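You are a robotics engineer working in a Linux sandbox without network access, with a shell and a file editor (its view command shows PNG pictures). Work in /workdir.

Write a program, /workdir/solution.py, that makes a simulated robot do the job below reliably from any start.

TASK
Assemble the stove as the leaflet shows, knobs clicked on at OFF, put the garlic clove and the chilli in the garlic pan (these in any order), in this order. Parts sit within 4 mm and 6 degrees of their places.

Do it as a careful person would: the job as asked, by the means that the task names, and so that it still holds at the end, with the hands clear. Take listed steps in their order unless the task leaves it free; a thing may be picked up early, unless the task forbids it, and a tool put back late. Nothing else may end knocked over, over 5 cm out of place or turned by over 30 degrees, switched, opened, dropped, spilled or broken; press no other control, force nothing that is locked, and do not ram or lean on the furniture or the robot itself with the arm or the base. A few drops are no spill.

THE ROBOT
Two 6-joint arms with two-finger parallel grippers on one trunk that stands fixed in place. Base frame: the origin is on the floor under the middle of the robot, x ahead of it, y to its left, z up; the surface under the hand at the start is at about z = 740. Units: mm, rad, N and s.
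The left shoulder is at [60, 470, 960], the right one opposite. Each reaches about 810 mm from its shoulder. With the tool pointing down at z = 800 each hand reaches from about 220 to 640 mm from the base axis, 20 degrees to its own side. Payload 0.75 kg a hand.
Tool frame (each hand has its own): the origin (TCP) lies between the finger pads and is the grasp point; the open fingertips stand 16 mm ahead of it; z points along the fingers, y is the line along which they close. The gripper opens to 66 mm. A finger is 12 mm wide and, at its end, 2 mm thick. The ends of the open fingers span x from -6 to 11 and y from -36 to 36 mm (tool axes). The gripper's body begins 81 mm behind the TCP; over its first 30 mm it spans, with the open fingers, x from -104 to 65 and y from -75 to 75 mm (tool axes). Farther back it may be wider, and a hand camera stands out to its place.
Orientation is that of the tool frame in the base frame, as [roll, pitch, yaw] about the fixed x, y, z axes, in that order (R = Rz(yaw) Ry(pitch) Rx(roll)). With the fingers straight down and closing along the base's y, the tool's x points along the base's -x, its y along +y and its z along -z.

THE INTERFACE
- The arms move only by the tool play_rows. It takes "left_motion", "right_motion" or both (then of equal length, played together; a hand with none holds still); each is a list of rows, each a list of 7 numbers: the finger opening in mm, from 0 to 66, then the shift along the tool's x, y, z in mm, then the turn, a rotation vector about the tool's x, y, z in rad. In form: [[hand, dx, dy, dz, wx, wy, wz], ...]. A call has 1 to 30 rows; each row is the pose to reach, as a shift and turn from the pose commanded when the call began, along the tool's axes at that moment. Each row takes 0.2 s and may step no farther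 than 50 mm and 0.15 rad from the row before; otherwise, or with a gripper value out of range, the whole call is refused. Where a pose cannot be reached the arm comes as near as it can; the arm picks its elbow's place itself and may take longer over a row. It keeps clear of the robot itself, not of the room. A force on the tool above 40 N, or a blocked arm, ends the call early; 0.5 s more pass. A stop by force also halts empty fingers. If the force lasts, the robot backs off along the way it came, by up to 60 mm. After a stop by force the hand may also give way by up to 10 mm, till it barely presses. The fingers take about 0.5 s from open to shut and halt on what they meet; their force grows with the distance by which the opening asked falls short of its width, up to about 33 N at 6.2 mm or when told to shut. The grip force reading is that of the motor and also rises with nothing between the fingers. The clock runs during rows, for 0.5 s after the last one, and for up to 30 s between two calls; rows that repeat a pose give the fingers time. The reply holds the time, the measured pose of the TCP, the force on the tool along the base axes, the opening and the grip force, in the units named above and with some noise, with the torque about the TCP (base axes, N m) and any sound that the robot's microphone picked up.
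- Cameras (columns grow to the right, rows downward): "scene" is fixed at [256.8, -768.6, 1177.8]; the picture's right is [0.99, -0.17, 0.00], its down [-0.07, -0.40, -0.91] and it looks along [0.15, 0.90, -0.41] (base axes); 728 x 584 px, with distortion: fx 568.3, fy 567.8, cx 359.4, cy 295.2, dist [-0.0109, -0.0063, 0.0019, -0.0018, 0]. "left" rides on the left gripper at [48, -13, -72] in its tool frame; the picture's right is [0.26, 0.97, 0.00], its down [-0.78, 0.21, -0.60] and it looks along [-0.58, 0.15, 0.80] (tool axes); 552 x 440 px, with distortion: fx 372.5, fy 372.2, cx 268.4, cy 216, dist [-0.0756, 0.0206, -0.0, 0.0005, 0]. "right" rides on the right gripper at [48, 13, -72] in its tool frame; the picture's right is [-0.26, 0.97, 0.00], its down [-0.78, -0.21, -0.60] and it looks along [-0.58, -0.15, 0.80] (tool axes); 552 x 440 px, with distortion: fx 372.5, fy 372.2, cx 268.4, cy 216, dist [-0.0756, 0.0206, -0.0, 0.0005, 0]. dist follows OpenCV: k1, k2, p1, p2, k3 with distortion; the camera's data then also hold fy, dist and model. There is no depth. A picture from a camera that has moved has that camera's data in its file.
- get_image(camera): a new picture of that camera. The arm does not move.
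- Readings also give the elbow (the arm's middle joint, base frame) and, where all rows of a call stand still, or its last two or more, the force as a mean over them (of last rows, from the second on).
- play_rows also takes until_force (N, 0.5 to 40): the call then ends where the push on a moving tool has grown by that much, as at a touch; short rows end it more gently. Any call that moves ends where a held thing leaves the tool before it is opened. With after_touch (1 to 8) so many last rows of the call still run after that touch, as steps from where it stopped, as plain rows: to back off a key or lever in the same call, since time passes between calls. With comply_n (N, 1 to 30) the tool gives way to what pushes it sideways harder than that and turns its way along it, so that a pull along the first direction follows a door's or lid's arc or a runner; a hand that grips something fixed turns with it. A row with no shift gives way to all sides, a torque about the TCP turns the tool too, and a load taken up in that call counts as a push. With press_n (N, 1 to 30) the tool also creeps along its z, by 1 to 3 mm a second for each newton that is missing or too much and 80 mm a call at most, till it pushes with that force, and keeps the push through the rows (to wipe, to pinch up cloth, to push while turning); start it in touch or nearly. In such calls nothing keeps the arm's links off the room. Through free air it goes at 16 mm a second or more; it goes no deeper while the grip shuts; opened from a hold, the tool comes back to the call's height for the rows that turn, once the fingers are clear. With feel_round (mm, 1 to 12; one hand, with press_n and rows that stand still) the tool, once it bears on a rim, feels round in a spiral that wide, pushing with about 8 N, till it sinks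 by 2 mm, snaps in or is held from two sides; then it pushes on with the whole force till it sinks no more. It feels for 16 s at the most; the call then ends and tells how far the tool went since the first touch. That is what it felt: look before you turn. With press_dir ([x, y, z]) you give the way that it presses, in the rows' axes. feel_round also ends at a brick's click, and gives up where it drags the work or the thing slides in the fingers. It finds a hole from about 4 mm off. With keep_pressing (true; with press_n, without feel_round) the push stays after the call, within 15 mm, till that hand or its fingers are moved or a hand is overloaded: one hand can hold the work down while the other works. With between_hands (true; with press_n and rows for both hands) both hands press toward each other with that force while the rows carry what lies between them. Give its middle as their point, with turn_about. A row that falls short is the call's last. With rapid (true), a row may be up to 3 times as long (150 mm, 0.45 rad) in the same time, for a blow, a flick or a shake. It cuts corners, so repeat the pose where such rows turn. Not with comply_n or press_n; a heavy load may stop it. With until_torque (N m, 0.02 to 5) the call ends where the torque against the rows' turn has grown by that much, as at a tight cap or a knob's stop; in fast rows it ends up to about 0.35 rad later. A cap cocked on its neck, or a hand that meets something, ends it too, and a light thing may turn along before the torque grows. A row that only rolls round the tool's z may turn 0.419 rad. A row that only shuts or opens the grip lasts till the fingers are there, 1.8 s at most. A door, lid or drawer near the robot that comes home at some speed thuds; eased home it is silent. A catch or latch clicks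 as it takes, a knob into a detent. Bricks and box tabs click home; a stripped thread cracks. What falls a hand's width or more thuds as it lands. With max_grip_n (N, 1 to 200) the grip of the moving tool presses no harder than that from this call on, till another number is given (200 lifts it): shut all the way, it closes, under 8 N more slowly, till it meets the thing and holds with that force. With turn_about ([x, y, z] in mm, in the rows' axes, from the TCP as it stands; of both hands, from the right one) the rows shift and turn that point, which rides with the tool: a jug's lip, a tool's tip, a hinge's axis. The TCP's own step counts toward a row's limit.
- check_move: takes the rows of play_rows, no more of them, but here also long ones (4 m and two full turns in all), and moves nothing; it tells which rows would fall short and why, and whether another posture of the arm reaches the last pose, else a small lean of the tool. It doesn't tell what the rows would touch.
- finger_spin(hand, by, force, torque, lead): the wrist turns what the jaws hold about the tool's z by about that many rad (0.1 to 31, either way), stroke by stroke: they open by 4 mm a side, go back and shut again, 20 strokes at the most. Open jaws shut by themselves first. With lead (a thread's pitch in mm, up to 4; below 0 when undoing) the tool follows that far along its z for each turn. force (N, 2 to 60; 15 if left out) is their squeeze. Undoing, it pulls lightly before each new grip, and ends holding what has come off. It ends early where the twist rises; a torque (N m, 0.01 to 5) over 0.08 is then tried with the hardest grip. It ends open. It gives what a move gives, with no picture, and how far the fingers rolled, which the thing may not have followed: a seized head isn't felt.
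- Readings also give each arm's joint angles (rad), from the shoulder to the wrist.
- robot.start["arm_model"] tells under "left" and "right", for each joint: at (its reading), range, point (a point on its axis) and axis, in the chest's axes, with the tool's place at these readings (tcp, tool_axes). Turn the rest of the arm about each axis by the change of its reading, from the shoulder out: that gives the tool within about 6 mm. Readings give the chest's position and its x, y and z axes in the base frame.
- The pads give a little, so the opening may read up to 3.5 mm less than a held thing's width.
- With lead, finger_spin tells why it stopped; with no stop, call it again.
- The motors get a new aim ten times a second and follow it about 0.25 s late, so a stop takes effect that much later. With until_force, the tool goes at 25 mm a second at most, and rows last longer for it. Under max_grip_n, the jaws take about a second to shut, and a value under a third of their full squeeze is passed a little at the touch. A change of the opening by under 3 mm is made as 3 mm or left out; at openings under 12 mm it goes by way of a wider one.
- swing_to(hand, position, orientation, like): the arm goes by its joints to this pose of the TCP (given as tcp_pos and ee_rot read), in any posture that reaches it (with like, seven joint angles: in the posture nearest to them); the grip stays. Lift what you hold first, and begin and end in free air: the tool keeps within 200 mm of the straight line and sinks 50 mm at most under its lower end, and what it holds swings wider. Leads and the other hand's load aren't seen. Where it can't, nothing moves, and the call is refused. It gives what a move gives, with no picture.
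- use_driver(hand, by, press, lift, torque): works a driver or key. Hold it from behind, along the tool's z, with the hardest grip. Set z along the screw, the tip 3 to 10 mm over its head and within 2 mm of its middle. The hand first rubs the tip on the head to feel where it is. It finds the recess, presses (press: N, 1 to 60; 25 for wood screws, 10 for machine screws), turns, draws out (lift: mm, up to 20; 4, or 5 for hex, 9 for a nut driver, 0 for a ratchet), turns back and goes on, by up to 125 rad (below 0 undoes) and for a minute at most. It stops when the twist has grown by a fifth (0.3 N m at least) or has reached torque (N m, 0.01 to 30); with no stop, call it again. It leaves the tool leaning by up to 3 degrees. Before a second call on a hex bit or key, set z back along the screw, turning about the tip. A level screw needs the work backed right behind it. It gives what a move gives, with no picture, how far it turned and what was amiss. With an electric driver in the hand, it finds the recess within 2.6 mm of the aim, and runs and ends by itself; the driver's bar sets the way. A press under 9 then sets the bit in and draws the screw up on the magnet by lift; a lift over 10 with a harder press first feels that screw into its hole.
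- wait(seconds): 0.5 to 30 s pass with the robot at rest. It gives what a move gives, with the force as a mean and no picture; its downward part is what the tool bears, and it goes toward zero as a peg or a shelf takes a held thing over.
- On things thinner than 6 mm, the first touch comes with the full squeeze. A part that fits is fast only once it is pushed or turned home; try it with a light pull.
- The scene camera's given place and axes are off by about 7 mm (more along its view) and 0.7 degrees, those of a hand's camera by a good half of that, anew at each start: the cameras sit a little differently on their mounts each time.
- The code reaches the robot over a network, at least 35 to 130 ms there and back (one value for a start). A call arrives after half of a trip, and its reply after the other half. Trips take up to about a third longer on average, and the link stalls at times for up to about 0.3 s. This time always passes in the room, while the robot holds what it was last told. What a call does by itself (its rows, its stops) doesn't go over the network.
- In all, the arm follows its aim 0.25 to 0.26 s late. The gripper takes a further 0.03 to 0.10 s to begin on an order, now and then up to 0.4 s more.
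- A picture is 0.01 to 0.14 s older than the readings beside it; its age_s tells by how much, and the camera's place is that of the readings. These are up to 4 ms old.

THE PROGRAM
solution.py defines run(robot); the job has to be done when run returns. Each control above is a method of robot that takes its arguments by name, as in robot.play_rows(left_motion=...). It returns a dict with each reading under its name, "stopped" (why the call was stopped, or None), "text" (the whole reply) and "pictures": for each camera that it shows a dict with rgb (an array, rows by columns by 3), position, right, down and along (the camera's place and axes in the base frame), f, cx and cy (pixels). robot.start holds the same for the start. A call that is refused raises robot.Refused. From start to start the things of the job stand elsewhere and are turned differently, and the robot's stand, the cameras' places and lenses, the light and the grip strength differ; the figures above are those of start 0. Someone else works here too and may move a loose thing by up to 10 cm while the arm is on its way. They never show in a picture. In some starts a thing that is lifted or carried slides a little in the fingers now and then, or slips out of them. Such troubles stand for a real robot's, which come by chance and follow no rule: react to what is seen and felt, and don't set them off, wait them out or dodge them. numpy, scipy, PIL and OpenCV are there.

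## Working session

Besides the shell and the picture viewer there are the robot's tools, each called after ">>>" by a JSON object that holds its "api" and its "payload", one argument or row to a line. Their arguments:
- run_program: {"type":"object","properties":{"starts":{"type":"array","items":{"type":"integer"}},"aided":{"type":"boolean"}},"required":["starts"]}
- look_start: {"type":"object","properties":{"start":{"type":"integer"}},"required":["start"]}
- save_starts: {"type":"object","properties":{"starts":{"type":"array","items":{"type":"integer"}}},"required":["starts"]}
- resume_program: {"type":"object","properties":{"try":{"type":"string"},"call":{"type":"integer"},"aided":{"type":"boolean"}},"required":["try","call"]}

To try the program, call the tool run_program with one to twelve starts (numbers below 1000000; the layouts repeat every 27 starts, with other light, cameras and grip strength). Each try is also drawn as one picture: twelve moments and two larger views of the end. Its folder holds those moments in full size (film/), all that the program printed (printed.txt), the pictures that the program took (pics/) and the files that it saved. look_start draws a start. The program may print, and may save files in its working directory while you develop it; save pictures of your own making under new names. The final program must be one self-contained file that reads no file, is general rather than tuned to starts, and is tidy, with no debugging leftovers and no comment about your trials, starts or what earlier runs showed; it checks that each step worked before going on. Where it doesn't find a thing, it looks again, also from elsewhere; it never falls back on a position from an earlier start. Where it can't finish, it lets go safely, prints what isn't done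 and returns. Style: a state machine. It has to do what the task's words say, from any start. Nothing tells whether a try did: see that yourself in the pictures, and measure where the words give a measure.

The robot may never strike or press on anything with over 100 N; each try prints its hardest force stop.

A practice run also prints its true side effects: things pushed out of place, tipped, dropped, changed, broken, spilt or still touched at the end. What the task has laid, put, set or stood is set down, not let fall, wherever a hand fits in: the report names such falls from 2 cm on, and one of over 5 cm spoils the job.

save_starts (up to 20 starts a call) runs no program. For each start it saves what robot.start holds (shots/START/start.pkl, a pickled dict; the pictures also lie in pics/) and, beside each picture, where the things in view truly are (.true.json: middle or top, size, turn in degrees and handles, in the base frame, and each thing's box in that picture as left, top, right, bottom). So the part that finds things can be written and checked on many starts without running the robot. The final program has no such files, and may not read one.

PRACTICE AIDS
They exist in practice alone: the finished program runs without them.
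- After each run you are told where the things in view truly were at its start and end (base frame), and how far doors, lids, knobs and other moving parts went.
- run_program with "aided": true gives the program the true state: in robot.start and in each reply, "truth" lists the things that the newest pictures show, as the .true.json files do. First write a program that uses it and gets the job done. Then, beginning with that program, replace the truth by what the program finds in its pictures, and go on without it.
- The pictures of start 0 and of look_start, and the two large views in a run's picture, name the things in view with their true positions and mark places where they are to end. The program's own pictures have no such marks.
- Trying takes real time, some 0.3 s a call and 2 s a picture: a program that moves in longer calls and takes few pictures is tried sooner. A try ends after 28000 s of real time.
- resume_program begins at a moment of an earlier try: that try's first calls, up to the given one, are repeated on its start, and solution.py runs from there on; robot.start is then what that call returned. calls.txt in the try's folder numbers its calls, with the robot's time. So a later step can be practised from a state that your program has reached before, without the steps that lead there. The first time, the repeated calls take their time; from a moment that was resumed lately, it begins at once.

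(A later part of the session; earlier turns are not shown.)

```bash
cd /workdir; for s in 2 9 6; do echo == $s; awk '/PLAN drip bowl in the small/{f=1} /PLAN large burner head/{f=0} f' runs/018_start$s/out.txt | cut -c1-175; done; grep -h "PLAN drip bowl in the large" -A14 runs/018_start8/out.txt | tail -15 | cut -c1-175
```

```text
== 2
#130 t=304 PLAN drip bowl in the small well try 1 right cost 3.0 tilt 47 from (218.5 -362.2 744.5|-0.3 0.1 0) to (35.0 -130.0 792.2|0.0 0.0 90)
   #134 track d[0. 0. 0.] 0.95 (216.5 -362.5 745.4|-0.3 -0.0 0) was (2.0 0.3 -0.9|-0.3 0.1 0) T(213 -365 757|0 -90)
   #142 grasp CARRY w 10.5 33.0 (0.6 -0.7 -0.8|-0.0 0.1 0)
   #147 load d[0. 0. 0.] 0.37 UNSEEN slid (-2.2 1.4 -9.7|7.4 -0.2 2) at (35.4 -135.9 833.9|-0.0 7.6 91) T(34 -146 828|24 -4) w 7.3
     #152 bring 33: (-1.9 0.2 33.2|0.2 0.1 0) [-3.6, -6.3, 3.3]
   #153 load d[0. 0. 0.] 0.37 UNSEEN slid (-2.2 1.4 -9.7|7.4 -0.2 2) at (31.0 -133.6 817.3|0.5 7.5 92) T(31 -141 820|18 -3) w 7.1
     #158 bring 30: (-1.6 0.2 29.8|-0.2 -0.0 0) [-8.1, -13.7, 6.0]
     #159 bring 16: (0.3 -1.7 14.4|-0.1 0.4 0) [-6.7, -13.6, 6.7]
     #160 bring 14: (0.5 -2.4 8.6|-0.1 0.6 0) [-7.8, -15.4, 7.8]
   #165 track d[-0.1  0.2 -0.1] 0.75 (33.1 -143.3 796.5|-0.3 0.3 0) was (2.4 10.9 -4.3|0.0 0.0 90) T(32 -141 811|7 -1)
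   #167 track d[-0.  0. -0.] 0.88 (32.5 -142.2 798.0|1.8 5.9 -0) was (0.6 -1.1 -1.6|-0.3 0.3 0) T(32 -141 811|7 -1)
   CHECK FAILED CENTRE 5.89
#168 CENTRE CHECK (35.0 -130.0 792.2|0.0 0.0 0)
   #180 track d[-0.3 -0.1 -0.1] 0.76 (30.4 -140.2 794.9|-0.1 0.2 0) was (4.6 10.2 -2.7|0.0 0.0 -0) T(30 -138 810|4 -1)
   #182 track d[-0.  -0.3  0. ] 0.88 (30.3 -139.4 796.7|2.5 3.8 -0) was (0.1 -0.9 -1.8|-0.1 0.2 0) T(30 -138 810|4 -1)
   CHECK FAILED CENTRE 4.92
#183 CENTRE CHECK (35.0 -130.0 792.2|0.0 0.0 0)
   #190 track d[-0.1 -0.2 -0. ] 0.75 (30.2 -140.1 795.0|-0.1 0.2 0) was (4.8 10.1 -2.8|0.0 0.0 -0) T(29 -138 810|4 -1)
   #192 track d[-0.  -0.4  0. ] 0.88 (30.0 -139.3 796.8|2.5 3.9 -0) was (0.2 -0.8 -1.8|-0.1 0.2 0) T(29 -138 810|4 -1)
   CHECK FAILED CENTRE 4.93
#193 CENTRE CHECK (35.0 -130.0 792.2|0.0 0.0 0)
   #204 track d[-0.1 -0.2 -0. ] 0.79 (30.5 -140.1 795.1|-0.2 0.1 0) was (4.5 10.1 -2.9|0.0 0.0 -0) T(29 -138 810|4 0)
   #206 track d[-0.  -0.3  0. ] 0.88 (30.1 -139.2 797.0|2.4 3.6 -0) was (0.4 -0.9 -1.9|-0.2 0.1 0) T(29 -138 810|4 0)
   CHECK FAILED CENTRE 4.89
#207 CENTRE CHECK (35.0 -130.0 792.2|0.0 0.0 0)
   #214 track d[-0.1 -0.2 -0. ] 0.98 (33.5 -131.7 792.9|-0.4 0.2 0) was (1.5 1.7 -0.7|0.0 0.0 -0) T(32 -131 805|0 1)
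   #216 track d[-0.  -0.4  0. ] 0.93 (33.3 -131.6 792.8|0.2 -0.0 -0) was (0.2 -0.1 0.0|-0.4 0.2 0) T(32 -131 805|0 1)
   CHECK FAILED CENTRE 1.04
#217 CENTRE CHECK (35.0 -130.0 792.2|0.0 0.0 0)
   #225 track d[-0.1 -0.2  0. ] 0.98 (33.7 -131.2 792.9|-0.4 0.0 0) was (1.3 1.2 -0.7|0.0 0.0 -0) T(33 -131 805|0 1)
   #227 track d[-0.  -0.4  0. ] 0.93 (33.7 -131.2 792.8|0.4 0.3 -0) was (0.1 0.0 0.1|-0.4 0.0 0) T(33 -131 805|0 1)
   CHECK done 0.79
== 9
#137 t=314 PLAN drip bowl in the small well try 1 right cost 3.0 tilt 44 from (156.5 -370.1 744.4|-0.0 0.0 0) to (35.0 -130.0 792.2|0.0 0.0 75)
   #140 track d[0. 0. 0.] 0.97 (156.0 -370.8 745.4|-0.2 -0.0 -0) was (0.5 0.8 -1.0|-0.0 0.0 0) T(159 -370 757|0 -93)
   #148 grasp CARRY w 10.3 32.9 (0.7 -1.8 -0.7|-0.1 0.1 0)
   #152 load d[0.2 0.3 0.1] 0.42 UNSEEN slid (-3.4 -1.8 -11.7|8.8 0.1 0) at (33.8 -134.2 827.9|2.6 9.0 75) T(33 -140 828|22 -20) w 7.0
     #157 bring 33: (-1.4 -0.0 33.4|0.3 0.1 -0) [-15.7, -19.7, 9.3]
   #158 load d[0.  0.1 0.1] 0.69 UNSEEN slid (-3.4 -1.8 -11.7|8.8 0.1 0) at (34.1 -134.7 814.1|2.7 8.7 75) T(34 -139 821|16 -21) w 7.0
     #163 bring 30: (-0.5 0.6 29.8|-0.3 0.2 0) [-6.1, -9.1, 5.6]
     #164 bring 16: (3.6 -0.5 13.8|-0.5 -0.1 -1) [-4.6, -2.4, 4.2]
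     #165 bring 14: (3.6 0.5 15.1|-0.5 -0.3 -1) [-1.6, -1.8, 2.1]
   #171 track d[0. 0. 0.] 0.69 (34.3 -139.9 795.3|-0.1 0.3 0) was (4.3 10.4 -3.1|0.0 0.0 74) T(36 -137 810|4 -22)
   #173 track d[0. 0. 0.] 0.92 (34.6 -141.6 797.4|2.0 4.5 -0) was (-0.3 1.7 -2.0|-0.1 0.3 0) T(36 -137 810|4 -22)
   CHECK FAILED CENTRE 4.88
#174 CENTRE CHECK (35.0 -130.0 792.2|0.0 0.0 0)
   #185 track d[0. 0. 0.] 0.72 (33.5 -139.1 795.6|-0.1 0.5 0) was (1.5 9.1 -3.4|0.0 0.0 -0) T(35 -137 810|4 -22)
   #187 track d[0. 0. 0.] 0.94 (33.7 -140.8 797.5|1.7 4.3 -0) was (-0.2 1.7 -1.8|-0.1 0.5 0) T(35 -137 810|4 -22)
   CHECK FAILED CENTRE 4.55
#188 CENTRE CHECK (35.0 -130.0 792.2|0.0 0.0 0)
   #195 track d[0. 0. 0.] 0.68 (32.9 -139.2 795.3|-0.0 0.4 0) was (2.1 9.2 -3.1|0.0 0.0 -0) T(34 -137 810|4 -22)
   #197 track d[0. 0. 0.] 0.93 (33.0 -140.7 797.2|2.0 4.3 -0) was (-0.2 1.5 -1.9|-0.0 0.4 0) T(34 -137 810|4 -22)
   CHECK FAILED CENTRE 4.60
#198 CENTRE CHECK (35.0 -130.0 792.2|0.0 0.0 0)
   #207 track d[0. 0. 0.] 0.71 (33.4 -139.3 795.4|-0.1 0.4 0) was (1.6 9.3 -3.2|0.0 0.0 -0) T(34 -137 810|4 -22)
   #209 track d[0. 0. 0.] 0.93 (33.2 -140.4 797.3|2.2 4.2 -0) was (0.1 1.1 -2.0|-0.1 0.4 0) T(34 -137 810|4 -22)
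   CHECK FAILED CENTRE 4.53
#210 CENTRE CHECK (35.0 -130.0 792.2|0.0 0.0 0)
   #217 track d[0. 0. 0.] 0.91 (36.0 -130.4 792.6|0.4 0.4 -0) was (-1.0 0.4 -0.4|0.0 0.0 0) T(37 -129 805|0 -22)
   CHECK done 0.46
== 6
#136 t=326 PLAN drip bowl in the small well try 1 right cost 2.9 tilt 44 from (189.1 -378.8 743.8|0.1 0.2 -0) to (35.0 -130.0 792.2|0.0 0.0 30)
   #139 track d[0. 0. 0.] 0.96 (187.9 -377.9 744.9|-0.2 -0.0 0) was (1.2 -0.9 -1.1|0.1 0.2 -0) T(188 -379 757|0 -91)
   #144 grasp CARRY w 10.8 33.0 (0.3 1.8 -0.3|-0.1 0.2 0)
   #147 load d[0. 0. 0.] 0.38 UNSEEN slid (-3.8 1.8 -11.3|8.8 0.2 0) at (26.3 -128.9 833.1|8.0 4.5 30) T(23 -137 823|28 -63) w 7.8
  #148 blocked [-7.5  1.6  3.1] [-9.6 -8.1  7. ]
#148 bring EXC Stopped()
#149 TRY_AGAIN CARRY (26.3 -128.9 833.1|8.0 4.5 30)
#149 RECOVER CARRY (26.3 -128.9 833.1|8.0 4.5 30)
   #151 load d[0. 0. 0.] 0.47 UNSEEN slid (-3.8 1.8 -11.3|8.8 0.2 0) at (34.5 -132.5 833.8|7.9 4.1 30) T(34 -140 833|21 -64) w 7.1
     #156 bring 33: (-2.7 2.9 34.5|-0.2 -0.1 0) [-3.0, 1.3, 3.1]
   #157 load d[0. 0. 0.] 0.53 UNSEEN slid (-3.8 1.8 -11.3|8.8 0.2 0) at (27.2 -127.4 815.9|7.7 4.3 31) T(30 -136 823|15 -65) w 7.4
     #162 bring 30: (-3.6 2.7 30.1|0.0 -0.1 0) [-4.1, -0.2, 2.4]
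     #163 bring 16: (-5.4 2.4 16.5|0.1 -0.0 0) [-8.0, -2.5, 7.0]
     #164 bring 14: (-5.4 2.2 14.5|0.3 0.0 0) [-9.4, -7.9, 4.6]
   #170 track d[0.1 0.1 0. ] 0.95 (34.6 -130.2 793.1|0.2 0.3 30) was (-5.0 2.4 -0.9|0.0 0.0 0) T(35 -131 805|0 -64)
   CHECK done 0.26
#109 t=276 PLAN drip bowl in the large well try 2 left cost 2.4 tilt 44 from (-121.5 -202.0 810.0|0.0 0.0 30) to (35.0 130.0 792.2|0.0 0.0 90)
   #112 track d[ 0.  -0.  -0.3] 0.93 (-120.7 -202.7 811.1|0.2 0.3 30) was (-0.8 0.7 -1.1|0.0 0.0 0) T(-122 -203 823|0 -64)
   #117 grasp CARRY w 10.5 32.7 (-0.2 0.3 -0.2|0.4 -0.2 0)
   #121 load d[-0.1 -0.3 -0.2] 0.93  slid (15.3 4.1 -25.1|-21.5 1.2 -3) at (30.5 146.7 818.0|-1.7 -21.9 87) T(31 141 830|23 -8) w 6.8
     #126 bring 33: (1.2 5.3 32.9|0.1 -0.3 1) [-1.0, 8.5, 2.0]
   #127 load d[-0.2 -0.3 -0.3] 0.86  slid (12.4 6.4 -19.1|-16.9 0.6 -4) at (33.3 144.9 807.7|1.5 -17.0 89) T(35 140 820|18 -6) w 6.8
  #128 blocked [-0.3  6.7 -0.1] [-1.  12.3  5.3]
#128 bring EXC Stopped()
#129 TRY_AGAIN CARRY (33.3 144.9 807.7|1.5 -17.0 89)
#129 RECOVER CARRY (33.3 144.9 807.7|1.5 -17.0 89)
   #131 load d[-0.  -0.4 -0.2] 0.91  slid (14.7 7.5 -21.5|-19.4 0.0 -5) at (33.4 132.0 820.3|1.4 -19.0 88) T(34 127 832|20 -7) w 6.6
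     #135 bring 33: (-0.4 -0.2 33.6|-0.0 0.2 -0) [1.2, 0.8, 1.7]
   #136 load d[-0.  -0.4 -0.2] 0.76  slid (11.4 8.3 -14.9|-14.0 0.2 -5) at (33.7 137.5 811.8|0.9 -13.8 89) T(35 133 824|14 -6) w 7.0
     #141 bring 30: (0.0 -1.3 30.8|-0.0 0.2 -0) [-2.3, -0.9, 2.4]
     #142 bring 16: (0.1 0.3 15.5|0.2 0.2 0) [-0.7, -1.4, 4.3]
```

```bash
cd /workdir; wc -l src/*.py dev/*.py; cat build.sh; cat src/a_geometry.py src/b_vision.py src/c_stove.py
```

```text
  132 src/a_geometry.py
  272 src/b_vision.py
   65 src/c_stove.py
  205 src/d_arm.py
  234 src/e_parts.py
  102 src/f_scene.py
   63 src/g_setup.py
  135 src/h_plan.py
  416 src/i_job.py
   11 dev/body.py
   11 dev/calib.py
    9 dev/lenient.py
   31 dev/log.py
    8 dev/part.py
   18 dev/stats.py
   36 dev/survey.py
   59 dev/trace.py
 1807 total
#!/bin/bash
cd /workdir; cat src/*.py > solution.py
if [ -n "$1" ]; then cat dev/log.py >> solution.py; for f in "$@"; do cat dev/$f.py >> solution.py; done; fi
python3 -c "
import os,tempfile; src=open('solution.py').read(); os.chdir(tempfile.mkdtemp()); exec(compile(src,'solution.py','exec'))" && wc -l solution.py
"""Assembles the two-burner table stove as its leaflet shows and puts garlic and chilli in the pan.

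Units are mm and rad; poses are 4 x 4 matrices in the base frame unless named otherwise.
"""
import copy
import enum
import itertools

import cv2
import numpy as np
from scipy.optimize import least_squares
from scipy.spatial.transform import Rotation


# ---------------------------------------------------------------- geometry

def shift(x=0.0, y=0.0, z=0.0):
    pose = np.eye(4)
    pose[:3, 3] = x, y, z
    return pose


def turn(x=0.0, y=0.0, z=0.0):
    pose = np.eye(4)
    pose[:3, :3] = cv2.Rodrigues(np.array([x, y, z], float))[0]
    return pose


def from_vector(vector):
    """Pose from three shifts and a rotation vector."""
    pose = turn(*vector[3:])
    pose[:3, 3] = vector[:3]
    return pose


def to_vector(pose):
    return np.r_[pose[:3, 3], Rotation.from_matrix(pose[:3, :3]).as_rotvec()]


def inverse(pose):
    back = np.eye(4)
    back[:3, :3] = pose[:3, :3].T
    back[:3, 3] = -pose[:3, :3].T @ pose[:3, 3]
    return back


def apply(pose, points):
    return np.asarray(points, float) @ pose[:3, :3].T + pose[:3, 3]


def moved(pose, offset):
    """The pose shifted along the base axes."""
    return shift(*offset) @ pose


def blend(start, end, part):
    step = to_vector(inverse(start) @ end)
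    return start @ from_vector(step * part)


def heading(pose):
    return np.arctan2(pose[1, 0], pose[0, 0])


def lean(pose):
    """Angle between a thing's own z axis and the vertical."""
    return np.arccos(np.clip(pose[2, 2], -1, 1))


def upright(x, y, z, yaw=0.0):
    return shift(x, y, z) @ turn(z=yaw)


def wrap(angle, period=2 * np.pi):
    return (angle + period / 2) % period - period / 2


def unit(vectors):
    return vectors / (np.linalg.norm(vectors, axis=-1, keepdims=True) + 1e-9)


DOWN = np.diag([-1.0, 1.0, -1.0, 1.0])


# ---------------------------------------------------------------- arm kinematics

UPPER_ARM = np.array([60.0, 0.0, 300.0])
FOREARM = 300.0
HAND = 199.8
FLANGE = turn(y=np.pi / 2)
JOINT_LOW = np.array([-2.9, -1.7, 0.40, -2.2, 0.25, -2.95])
JOINT_HIGH = np.array([2.9, 1.15, 2.72, 2.2, 2.08, 2.95])


def shoulder(mirror):
    return np.array([60.0, -470.0 * mirror, 960.0])


def forward(mirror, joints):
    """Tool pose at these joint angles; mirror is 1 for the right arm and -1 for the left."""
    return (shift(*shoulder(mirror)) @ turn(z=mirror * joints[0]) @ turn(y=joints[1]) @ shift(*UPPER_ARM)
            @ turn(y=joints[2] - np.pi / 2) @ shift(FOREARM) @ turn(x=mirror * joints[3])
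            @ turn(y=joints[4]) @ turn(x=mirror * joints[5]) @ shift(HAND) @ FLANGE)


def backward(mirror, pose):
    """Joint angles for a tool pose with the elbow up; the arm is stretched if the pose is too far."""
    wrist = pose[:3, 3] - HAND * pose[:3, 2] - shoulder(mirror)
    bearing = np.arctan2(wrist[1], wrist[0])
    upper = np.linalg.norm(UPPER_ARM)
    crank = np.arctan2(UPPER_ARM[0], UPPER_ARM[2])
    bend = np.arccos(np.clip((wrist @ wrist - upper ** 2 - FOREARM ** 2) / (2 * upper * FOREARM), -1, 1))
    rise = (np.arctan2(wrist[2], np.hypot(wrist[0], wrist[1]))
            + np.arctan2(FOREARM * np.sin(bend), upper + FOREARM * np.cos(bend)))
    rest = (turn(z=bearing) @ turn(y=bend - rise)).T[:3, :3] @ pose[:3, :3] @ FLANGE[:3, :3].T
    return np.array([mirror * bearing, np.pi / 2 - rise - crank, bend + crank,
                     mirror * np.arctan2(rest[1, 0], -rest[2, 0]), np.arccos(np.clip(rest[0, 0], -1, 1)),
                     mirror * np.arctan2(rest[0, 1], rest[0, 2])])


def loads(joints):
    """Roughly the torque in N m that the arm's own weight puts on each joint."""
    _, lift, bend, roll, nod, _ = joints
    slope = lift + bend - np.pi / 2
    elbow = 3.75 * np.cos(slope) + 0.7 * (np.cos(slope) * np.cos(nod) - np.sin(slope) * np.cos(roll) * np.sin(nod))
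    return np.array([0, elbow + 1.3 * np.cos(lift) + 6.5 * np.sin(lift), elbow,
                     -0.7 * np.cos(slope) * np.sin(roll) * np.sin(nod),
                     0.7 * (np.cos(slope) * np.cos(roll) * np.cos(nod) - np.sin(slope) * np.sin(nod)), 0])


def within_limits(joints):
    return bool(np.all(joints > JOINT_LOW) and np.all(joints < JOINT_HIGH))


# ---------------------------------------------------------------- edge models and their fit to pictures

ANY, LIGHT, DARK, WARM, COLD = 0, 1, -1, 2, -2
FAINT = 0.02
WARMTH = np.array([1, -0.35, -0.65], np.float32)


class Edges:
    """Points on a thing's edges, in its own frame.

    Each has a direction, a kind (the side to its left as seen from above is LIGHT, DARK, WARM, COLD or
    ANY) and the normal of a face that has to be turned to the camera for it to show. A point with a girth lies on the
    axis of a round rod and shows that far to its left.
    """

    def __init__(self, points, directions, kinds, faces=(0, 0, 1), girths=0.0):
        self.points = np.asarray(points, float)
        self.directions, self.faces = (np.broadcast_to(np.asarray(each, float), self.points.shape)
                                       for each in (directions, faces))
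        self.kinds, self.girths = (np.broadcast_to(each, len(self.points)) for each in (kinds, girths))

    def __add__(self, other):
        return Edges(*(np.concatenate([mine, theirs]) for mine, theirs in zip(self.arrays(), other.arrays())))

    def __getitem__(self, chosen):
        return Edges(*(array[chosen] for array in self.arrays()))

    def arrays(self):
        return self.points, self.directions, self.kinds, self.faces, self.girths

    def at(self, pose):
        axes = pose[:3, :3].T
        return Edges(apply(pose, self.points), self.directions @ axes, self.kinds, self.faces @ axes, self.girths)

    def seen_from(self, eye):
        left = unit(np.cross(self.directions, self.points - eye))
        return Edges(self.points + self.girths[:, None] * left, self.directions, self.kinds, self.faces)


def joined(pieces):
    pieces = list(pieces)
    return sum(pieces[1:], pieces[0])


def path(corners, z=None, kind=ANY, step=4.0, face=(0, 0, 1), closed=False):
    corners = np.array(corners, float)
    if z is not None:
        corners = np.c_[corners, np.full(len(corners), z)]
    if closed:
        corners = np.r_[corners, corners[:1]]
    pieces = []
    for start, end in zip(corners, corners[1:]):
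        count = max(1, round(np.linalg.norm(end - start) / step))
        parts = (np.arange(count)[:, None] + 0.5) / count
        pieces.append(Edges(start + (end - start) * parts, unit(end - start), kind, face))
    return joined(pieces)


def rod(start, end, radius, kind=ANY, step=4.0):
    """Both outlines of a round rod that is of this kind."""
    axis = path([start, end], step=step)
    return joined(Edges(axis.points, axis.directions, -side * kind, girths=side * radius) for side in (1, -1))


def rounded(corners, z, kind, step=2.5):
    """The outline of a body with a rounded edge; corners are (x, y, rounding), counter-clockwise."""
    line = path(corners, step=step, closed=True)
    along = unit(line.directions * [1, 1, 0])
    roundings = line.points[:, 2]
    core = line.points * [1, 1, 0] + [0, 0, z] + np.cross([0, 0, 1], along) * roundings[:, None]
    return Edges(core, along, kind, girths=-roundings)


def ring(radius, z, kind=ANY, outward=0.0, up=1.0, count=48):
    """A level circle, inside to the left; outward and up give the face that it belongs to."""
    angles = np.arange(count) * 2 * np.pi / count
    radial = np.c_[np.cos(angles), np.sin(angles), np.zeros(count)]
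    return Edges(radial * radius + [0, 0, z], np.cross([0, 0, 1], radial), kind, radial * outward + [0, 0, up])


def rounded_ring(radius, z, rounding, kind, count):
    core = ring(radius - rounding, z, count=count)
    return Edges(core.points, core.directions, kind, girths=-rounding)


class Match:
    """A fitted pose with its information matrix; for each view and edge point, whether the point faces the
    camera, whether it is in view, and the strength of the edge that lies where it should."""

    def __init__(self, pose, information, facing, visible, strengths):
        self.pose, self.information = pose, information
        self.facing, self.visible, self.strengths = facing, visible, strengths
        self.seen, self.found = self.shares(slice(None), FAINT)

    def shares(self, points, contrast):
        """The share of these points that is in view, and the share of that which shows with this contrast."""
        visible = self.visible[:, points].sum()
        found = np.minimum(self.strengths[:, points] / contrast, 1).sum()
        return visible / max(self.facing[:, points].sum(), 1), found / max(visible, 1)


class View:
    """One picture and the pose of the camera that took it."""

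    def __init__(self, picture, pose):
        self.pose = pose
        self.light = cv2.GaussianBlur(picture["rgb"].astype(np.float32) ** 2, (0, 0), 0.8)
        self.rgb = np.sqrt(self.light)
        self.tones = np.log(self.rgb + 25)
        self.lens = np.array([[picture["f"], 0, picture["cx"]], [0, picture["fy"], picture["cy"]], [0, 0, 1]])
        self.distortion = np.array(picture["dist"], float)
        self.clear = np.zeros(self.rgb.shape[:2], np.float32)
        self.clear[2:-2, 2:-2] = 1

    def project(self, points):
        local = apply(inverse(self.pose), points)
        depth = np.maximum(local[..., 2], 1.0)
        x, y = local[..., 0] / depth, local[..., 1] / depth
        k1, k2, p1, p2 = self.distortion[:4]
        square = np.minimum(x * x + y * y, 1.6)
        gain = 1 + k1 * square + k2 * square * square
        bent = np.stack([x * gain + 2 * p1 * x * y + p2 * (square + 2 * x * x),
                         y * gain + p1 * (square + 2 * y * y) + 2 * p2 * x * y], -1)
        pixels = np.clip(bent * np.diag(self.lens)[:2] + self.lens[:2, 2], -9999, 9999)
        return np.where(local[..., 2:] > 1, pixels, -9999)

    @staticmethod
    def sample(image, pixels):
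        grid = pixels.astype(np.float32).reshape(len(pixels), -1, 2)
        values = cv2.remap(image, grid, None, cv2.INTER_LINEAR, borderMode=cv2.BORDER_REPLICATE)
        return values.reshape(pixels.shape[:-1] + image.shape[2:])

    def shows(self, points):
        return self.sample(self.clear, self.project(points)) > 0.99

    def colours(self, points):
        """Colours at those of the points that are in view."""
        return self.sample(self.rgb, self.project(points))[self.shows(points)]

    def without(self, hulls, margin=4):
        """This view with the parts left out that lie behind these sets of points."""
        view = copy.copy(self)
        view.clear = self.clear.copy()
        for points in hulls:
            points = points[apply(inverse(self.pose), points)[:, 2] > 5]
            if len(points) >= 3:
                outline = cv2.convexHull(self.project(points).round().astype(np.int32))
                cv2.fillConvexPoly(view.clear, outline, 0)
                cv2.polylines(view.clear, [outline], True, 0, 2 * margin)
        return view

    def facing(self, edges):
        return (unit(self.pose[:3, 3] - edges.points) * unit(edges.faces)).sum(1) > 0.1

    def trace(self, edges, reach):
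        """Seeks each edge point across its direction: pixels, normals, which are in view, strengths."""
        pixels = self.project(edges.points)
        along = unit(self.project(edges.points + 0.5 * edges.directions) - pixels)
        normals = np.c_[along[:, 1], -along[:, 0]]
        steps = np.arange(-reach - 1, reach + 1.1, 0.5)
        line = pixels[:, None] + normals[:, None] * steps[:, None]
        profile = sum(self.sample(self.light, line + aside * along[:, None]) for aside in (-1.2, 0, 1.2)) / 3
        level = cv2.dilate(profile, np.ones((1, 13)))[:, 1:-1]
        slope = (profile[:, 2:] - profile[:, :-2]) / (2 * level + 50 * np.sqrt(level) + 100)
        warmth = np.log(np.sqrt(profile) + 25) @ WARMTH
        kinds = edges.kinds[:, None]
        signed = np.sign(kinds) * np.where(np.abs(kinds) == WARM, warmth[:, 2:] - warmth[:, :-2], slope.mean(2))
        strength = np.where(kinds == ANY, np.sqrt((slope ** 2).mean(2)), signed)
        steps, clear = steps[1:-1], self.sample(self.clear, line[:, 1:-1]) > 0.99
        peaks = np.zeros(strength.shape, bool)
        peaks[:, 1:-1] = (strength[:, 1:-1] >= strength[:, 2:]) & (strength[:, 1:-1] > strength[:, :-2])
        merit = np.where(peaks & clear & (strength > FAINT),
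                         np.sqrt(np.abs(strength)) * np.exp(-0.5 * (steps / reach) ** 2), 0)
        rows, best = np.arange(len(pixels)), np.clip(merit.argmax(1), 1, len(steps) - 2)
        before, top, after = (strength[rows, best + k] for k in (-1, 0, 1))
        offsets = steps[best] + np.clip(0.25 * (before - after) / np.minimum(before - 2 * top + after, -1e-9), -0.5, 0.5)
        seen = self.facing(edges) & clear[:, len(steps) // 2]
        return pixels + normals * offsets[:, None], normals, seen, top * seen * (merit[rows, best] > 0)

    def locate(self, edges, spread, reaches):
        """Refines the camera's own pose by edges that are known to stand still."""
        match = fit([self], edges.at(inverse(self.pose)), self.pose, spread, reaches)
        match.pose = self.pose @ inverse(match.pose) @ self.pose
        return match

    def plan(self, centre, z, radius, cell):
        """Pixels of a level square as seen from above; rows run along x and columns along y."""
        steps = np.arange(-round(radius / cell), round(radius / cell) + 1) * cell
        return self.project(np.stack(np.broadcast_arrays(centre[0] + steps[:, None], centre[1] + steps, z), -1))

    def edge_fields(self, centre, z, radius, cell):
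        """For such a square: where it is in view, its edges by doubled angle, its steps of light and of warmth."""
        pixels = self.plan(centre, z, radius, cell)
        clear = cv2.erode((self.sample(self.clear, pixels) > 0.99).astype(np.float32), np.ones((3, 3)))
        tones = cv2.GaussianBlur(self.sample(self.tones, pixels), (0, 0), 0.7)
        dx, dy = np.gradient(tones, axis=(0, 1))
        gain = clear / ((dx * dx + dy * dy).mean(2) + 0.03 ** 2)
        fields = [(dx * dx - dy * dy).mean(2) * gain, (2 * dx * dy).mean(2) * gain]
        fields += [slope.mean(2) * np.sqrt(gain) for slope in (dx, dy)]
        dx, dy = dx @ WARMTH, dy @ WARMTH
        fields += [slope * clear / np.sqrt(dx * dx + dy * dy + 0.03 ** 2) for slope in (dx, dy)]
        return [clear] + [cv2.GaussianBlur(field, (0, 0), 0.7) for field in fields]

    def search(self, edges, centre, radius, yaws, cell, count=6, share=0.7):
        """The likeliest upright poses, within radius of centre, of a thing standing at the height of centre."""
        edges = edges[(unit(edges.faces)[:, 2] > 0.3) & (np.abs(edges.directions[:, 2]) < 0.7)].seen_from((0, 0, 1e5))
        border = int(np.linalg.norm(edges.points[:, :2], axis=1).max() / cell) + 2
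        half = max(1, round(radius / cell))
        size = 2 * half + 1
        levels = np.round(edges.points[:, 2] / 2) * 2
        fields = {level: self.edge_fields(centre, centre[2] + level, (half + border) * cell, cell)
                  for level in set(levels)}
        scores = np.zeros((len(yaws), size, size), np.float32)
        for score, yaw in zip(scores, yaws):
            turned = edges.at(turn(z=yaw))
            seen = np.zeros_like(score)
            corners = np.round(turned.points[:, :2] / cell).astype(int) + border
            for (row, column), (ny, nx, _), kind, level in zip(corners, (turned.directions * [1, -1, 0]).tolist(),
                                                                edges.kinds.tolist(), levels):
                clear, cosine, sine, light_x, light_y, warm_x, warm_y = (
                    field[row:row + size, column:column + size] for field in fields[level])
                if kind == ANY:
                    score += (nx * nx - ny * ny) * cosine + 2 * nx * ny * sine
                elif abs(kind) == WARM:
                    score += kind / WARM * nx * warm_x + kind / WARM * ny * warm_y
                else:
                    score += kind * nx * light_x + kind * ny * light_y
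                seen += clear
            score /= np.maximum(seen, share * len(corners))
        poses = []
        apart = max(2, border // 4)
        for _ in range(count):
            k, row, column = np.unravel_index(scores.argmax(), scores.shape)
            if scores[k, row, column] < 0.15:
                break
            poses.append(upright(centre[0] + (row - half) * cell, centre[1] + (column - half) * cell, centre[2], yaws[k]))
            alike = np.abs(wrap(np.array(yaws) - yaws[k])) < 0.5
            scores[alike, max(0, row - apart):row + apart + 1, max(0, column - apart):column + apart + 1] = 0
        return poses


def fit(views, edges, pose, spread, reaches, start=(0,) * 6):
    """Refines a thing's pose; spread is how far it may be off, as three shifts and three turns of its own.

    A seventh unknown is by how many pixels light and warm patches look wider than they are.
    """
    prior = np.diag(1 / np.square(np.r_[spread, reaches[-1] / 2]))
    change, sides = np.r_[start, 0.0], np.sign(edges.kinds)
    for reach in reaches:
        now = pose @ from_vector(change[:6])
        shown = [edges.seen_from(apply(inverse(now), view.pose[:3, 3])) for view in views]
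        traces = [view.trace(each.at(now), reach) for view, each in zip(views, shown)]
        pixels, normals, seen, strengths = map(np.array, zip(*traces))

        def misses(vector):
            there = pose @ from_vector(vector[:6])
            places = np.array([view.project(apply(there, each.points)) for view, each in zip(views, shown)])
            return (((places - pixels) * normals).sum(2) + vector[6] * sides).ravel()

        miss = misses(change)
        slopes = np.stack([(misses(change + 1e-4 * axis) - miss) / 1e-4 for axis in np.eye(7)], 1)
        for scale in (reach, reach / 2, reach / 3, reach / 3):
            weights = (strengths.ravel() > 0) / (1 + (miss / scale) ** 2) ** 2 / (0.4 + reach / 4) ** 2
            information = slopes.T @ (slopes * weights[:, None])
            change = change - np.linalg.solve(information + prior, slopes.T @ (weights * miss) + prior @ change)
            miss = misses(change)
    pose = pose @ from_vector(change[:6])
    facing = np.array([view.facing(each.at(pose)) for view, each in zip(views, shown)])
    information = information[:6, :6] - np.outer(information[6, :6], information[6, :6]) / (information + prior)[6, 6]
    return Match(pose, information, facing | seen, seen, strengths * (np.abs(miss) < 0.6 * reach).reshape(seen.shape))


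# ---------------------------------------------------------------- the stove body and the hand

TABLE_Z, TRAY_Z, TOP_Z = 740.0, 744.0, 810.0
HEAD_Z, BOWL_Z, CAP_Z, GRATE_Z = 784.6, 792.2, 821.8, 844.0
HALF_DEPTH, HALF_WIDTH = 140.0, 240.0
BURNER_X, SPINDLE_X, SIDE_Y = 35.0, -104.0, 130.0
LARGE, SMALL = 1, -1


def strokes(lines, y=0.0):
    """Both edges of the printed strokes along these lines."""
    middle = joined(path(line, TOP_Z + 0.3, step=2.0) for line in lines).at(shift(-0.15, y + 0.1))
    left = 0.55 * np.cross([0, 0, 1], middle.directions)
    return joined(Edges(middle.points + kind * left, middle.directions, kind, (0, 0, 1)) for kind in (LIGHT, DARK))


def oval(x, y, height, width):
    return [(x + height * np.cos(a), y + width * np.sin(a)) for a in np.linspace(0, 2 * np.pi, 13)]


DIAL_LETTERS = [oval(-74.6, 6.6, 3.0, 2.9), [(-78, 1.2), (-71.6, 1.2), (-71.6, -3.4)],
                [(-78, -4.9), (-71.6, -4.9), (-71.6, -9.6)], [(-107.5, 35.3), (-99.3, 35.3)],
                [(-107.5, 30.0), (-99.3, 30.0)], [(-107.5, 26.2), (-99.3, 26.2)], [(-103.5, 34), (-103.5, 31.3)],
                [(-127.3, 5.7), (-133.4, 5.7), (-133.4, 1.3)], oval(-130.7, -3.1, 2.9, 2.7)]
NAME_LETTERS = [[(-99.8, 90.0), (-106.6, 90.0), (-106.6, 85.0)], [(-107, 83.5), (-100, 80.6), (-107, 77.7)],
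                [(-107, 75.0), (-100.3, 75.0), (-100.3, 71.0)],
                [(-106.6, 53), (-106.6, 58.1), (-100.3, 58.1), (-100.3, 53)],
                [(-107, -177.4), (-100, -177.4)], [(-107, -183.6), (-100, -183.6)],
                [(-107, -186.4), (-100, -189.4), (-107, -192.5)], [(-99.8, -195.2), (-106.8, -195.2), (-106.8, -200)],
                [(-99.8, -202.0), (-106.8, -202.0), (-106.8, -207)]]
LETTERING = strokes(DIAL_LETTERS, SIDE_Y) + strokes(DIAL_LETTERS, -SIDE_Y) + strokes(NAME_LETTERS)


def rectangle(half_x, half_y):
    return [(half_x, half_y), (-half_x, half_y), (-half_x, -half_y), (half_x, -half_y)]


def circle(radius, z, count=16):
    return ring(radius, z, count=count).points


CORNERS = rectangle(HALF_DEPTH - 0.2, HALF_WIDTH - 0.2)
OUTLINE = joined(path([CORNERS[k], CORNERS[(k + 1) % 4]], TOP_Z, LIGHT, 6.0, face)
                 for k, face in enumerate([(0, 0.8, 1), (0, 0, 1), (0, -0.8, 1), (1, 0, 0.9)]))
WELL = path(circle(68.2, TOP_Z), kind=DARK, step=6.5, closed=True)
STOVE = OUTLINE + WELL.at(shift(BURNER_X, SIDE_Y)) + WELL.at(shift(BURNER_X, -SIDE_Y))

OPEN = 66.0
PADS_X, TIPS_Z = 1.8, 14.0
MOUNTS = {"left": from_vector(np.array([47.2, -12.65, -72.95, -0.5439, -0.4186, 1.2643])),
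          "right": from_vector(np.array([47.1, 12.65, -72.25, -0.4483, -0.5823, 1.7593]))}
FINGER_OUTLINE = np.array([(12.0, 11.8, -6.4), (7.4, 1.2, 16.8), (-2.8, 0.9, 16.1), (-16.4, 4.5, -23.4)])
FINGER_HULL = np.r_[FINGER_OUTLINE, [(19, 28, -40), (19, 5, -40), (-23, 6, -42), (-23, 30, -42), (29, 7, -62),
                                     (29, 28, -62), (-28, 9, -75), (-28, 28, -75)]]


def finger_pair(points, opening):
    return [(points + [0, opening / 2, 0]) * [1, side, 1] for side in (1, -1)]


def finger_edges(opening):
    return joined(path(outline, kind=kind, step=1.6, face=(0.5, 0, -1))
                  for outline, kind in zip(finger_pair(FINGER_OUTLINE, opening), (DARK, LIGHT)))
```

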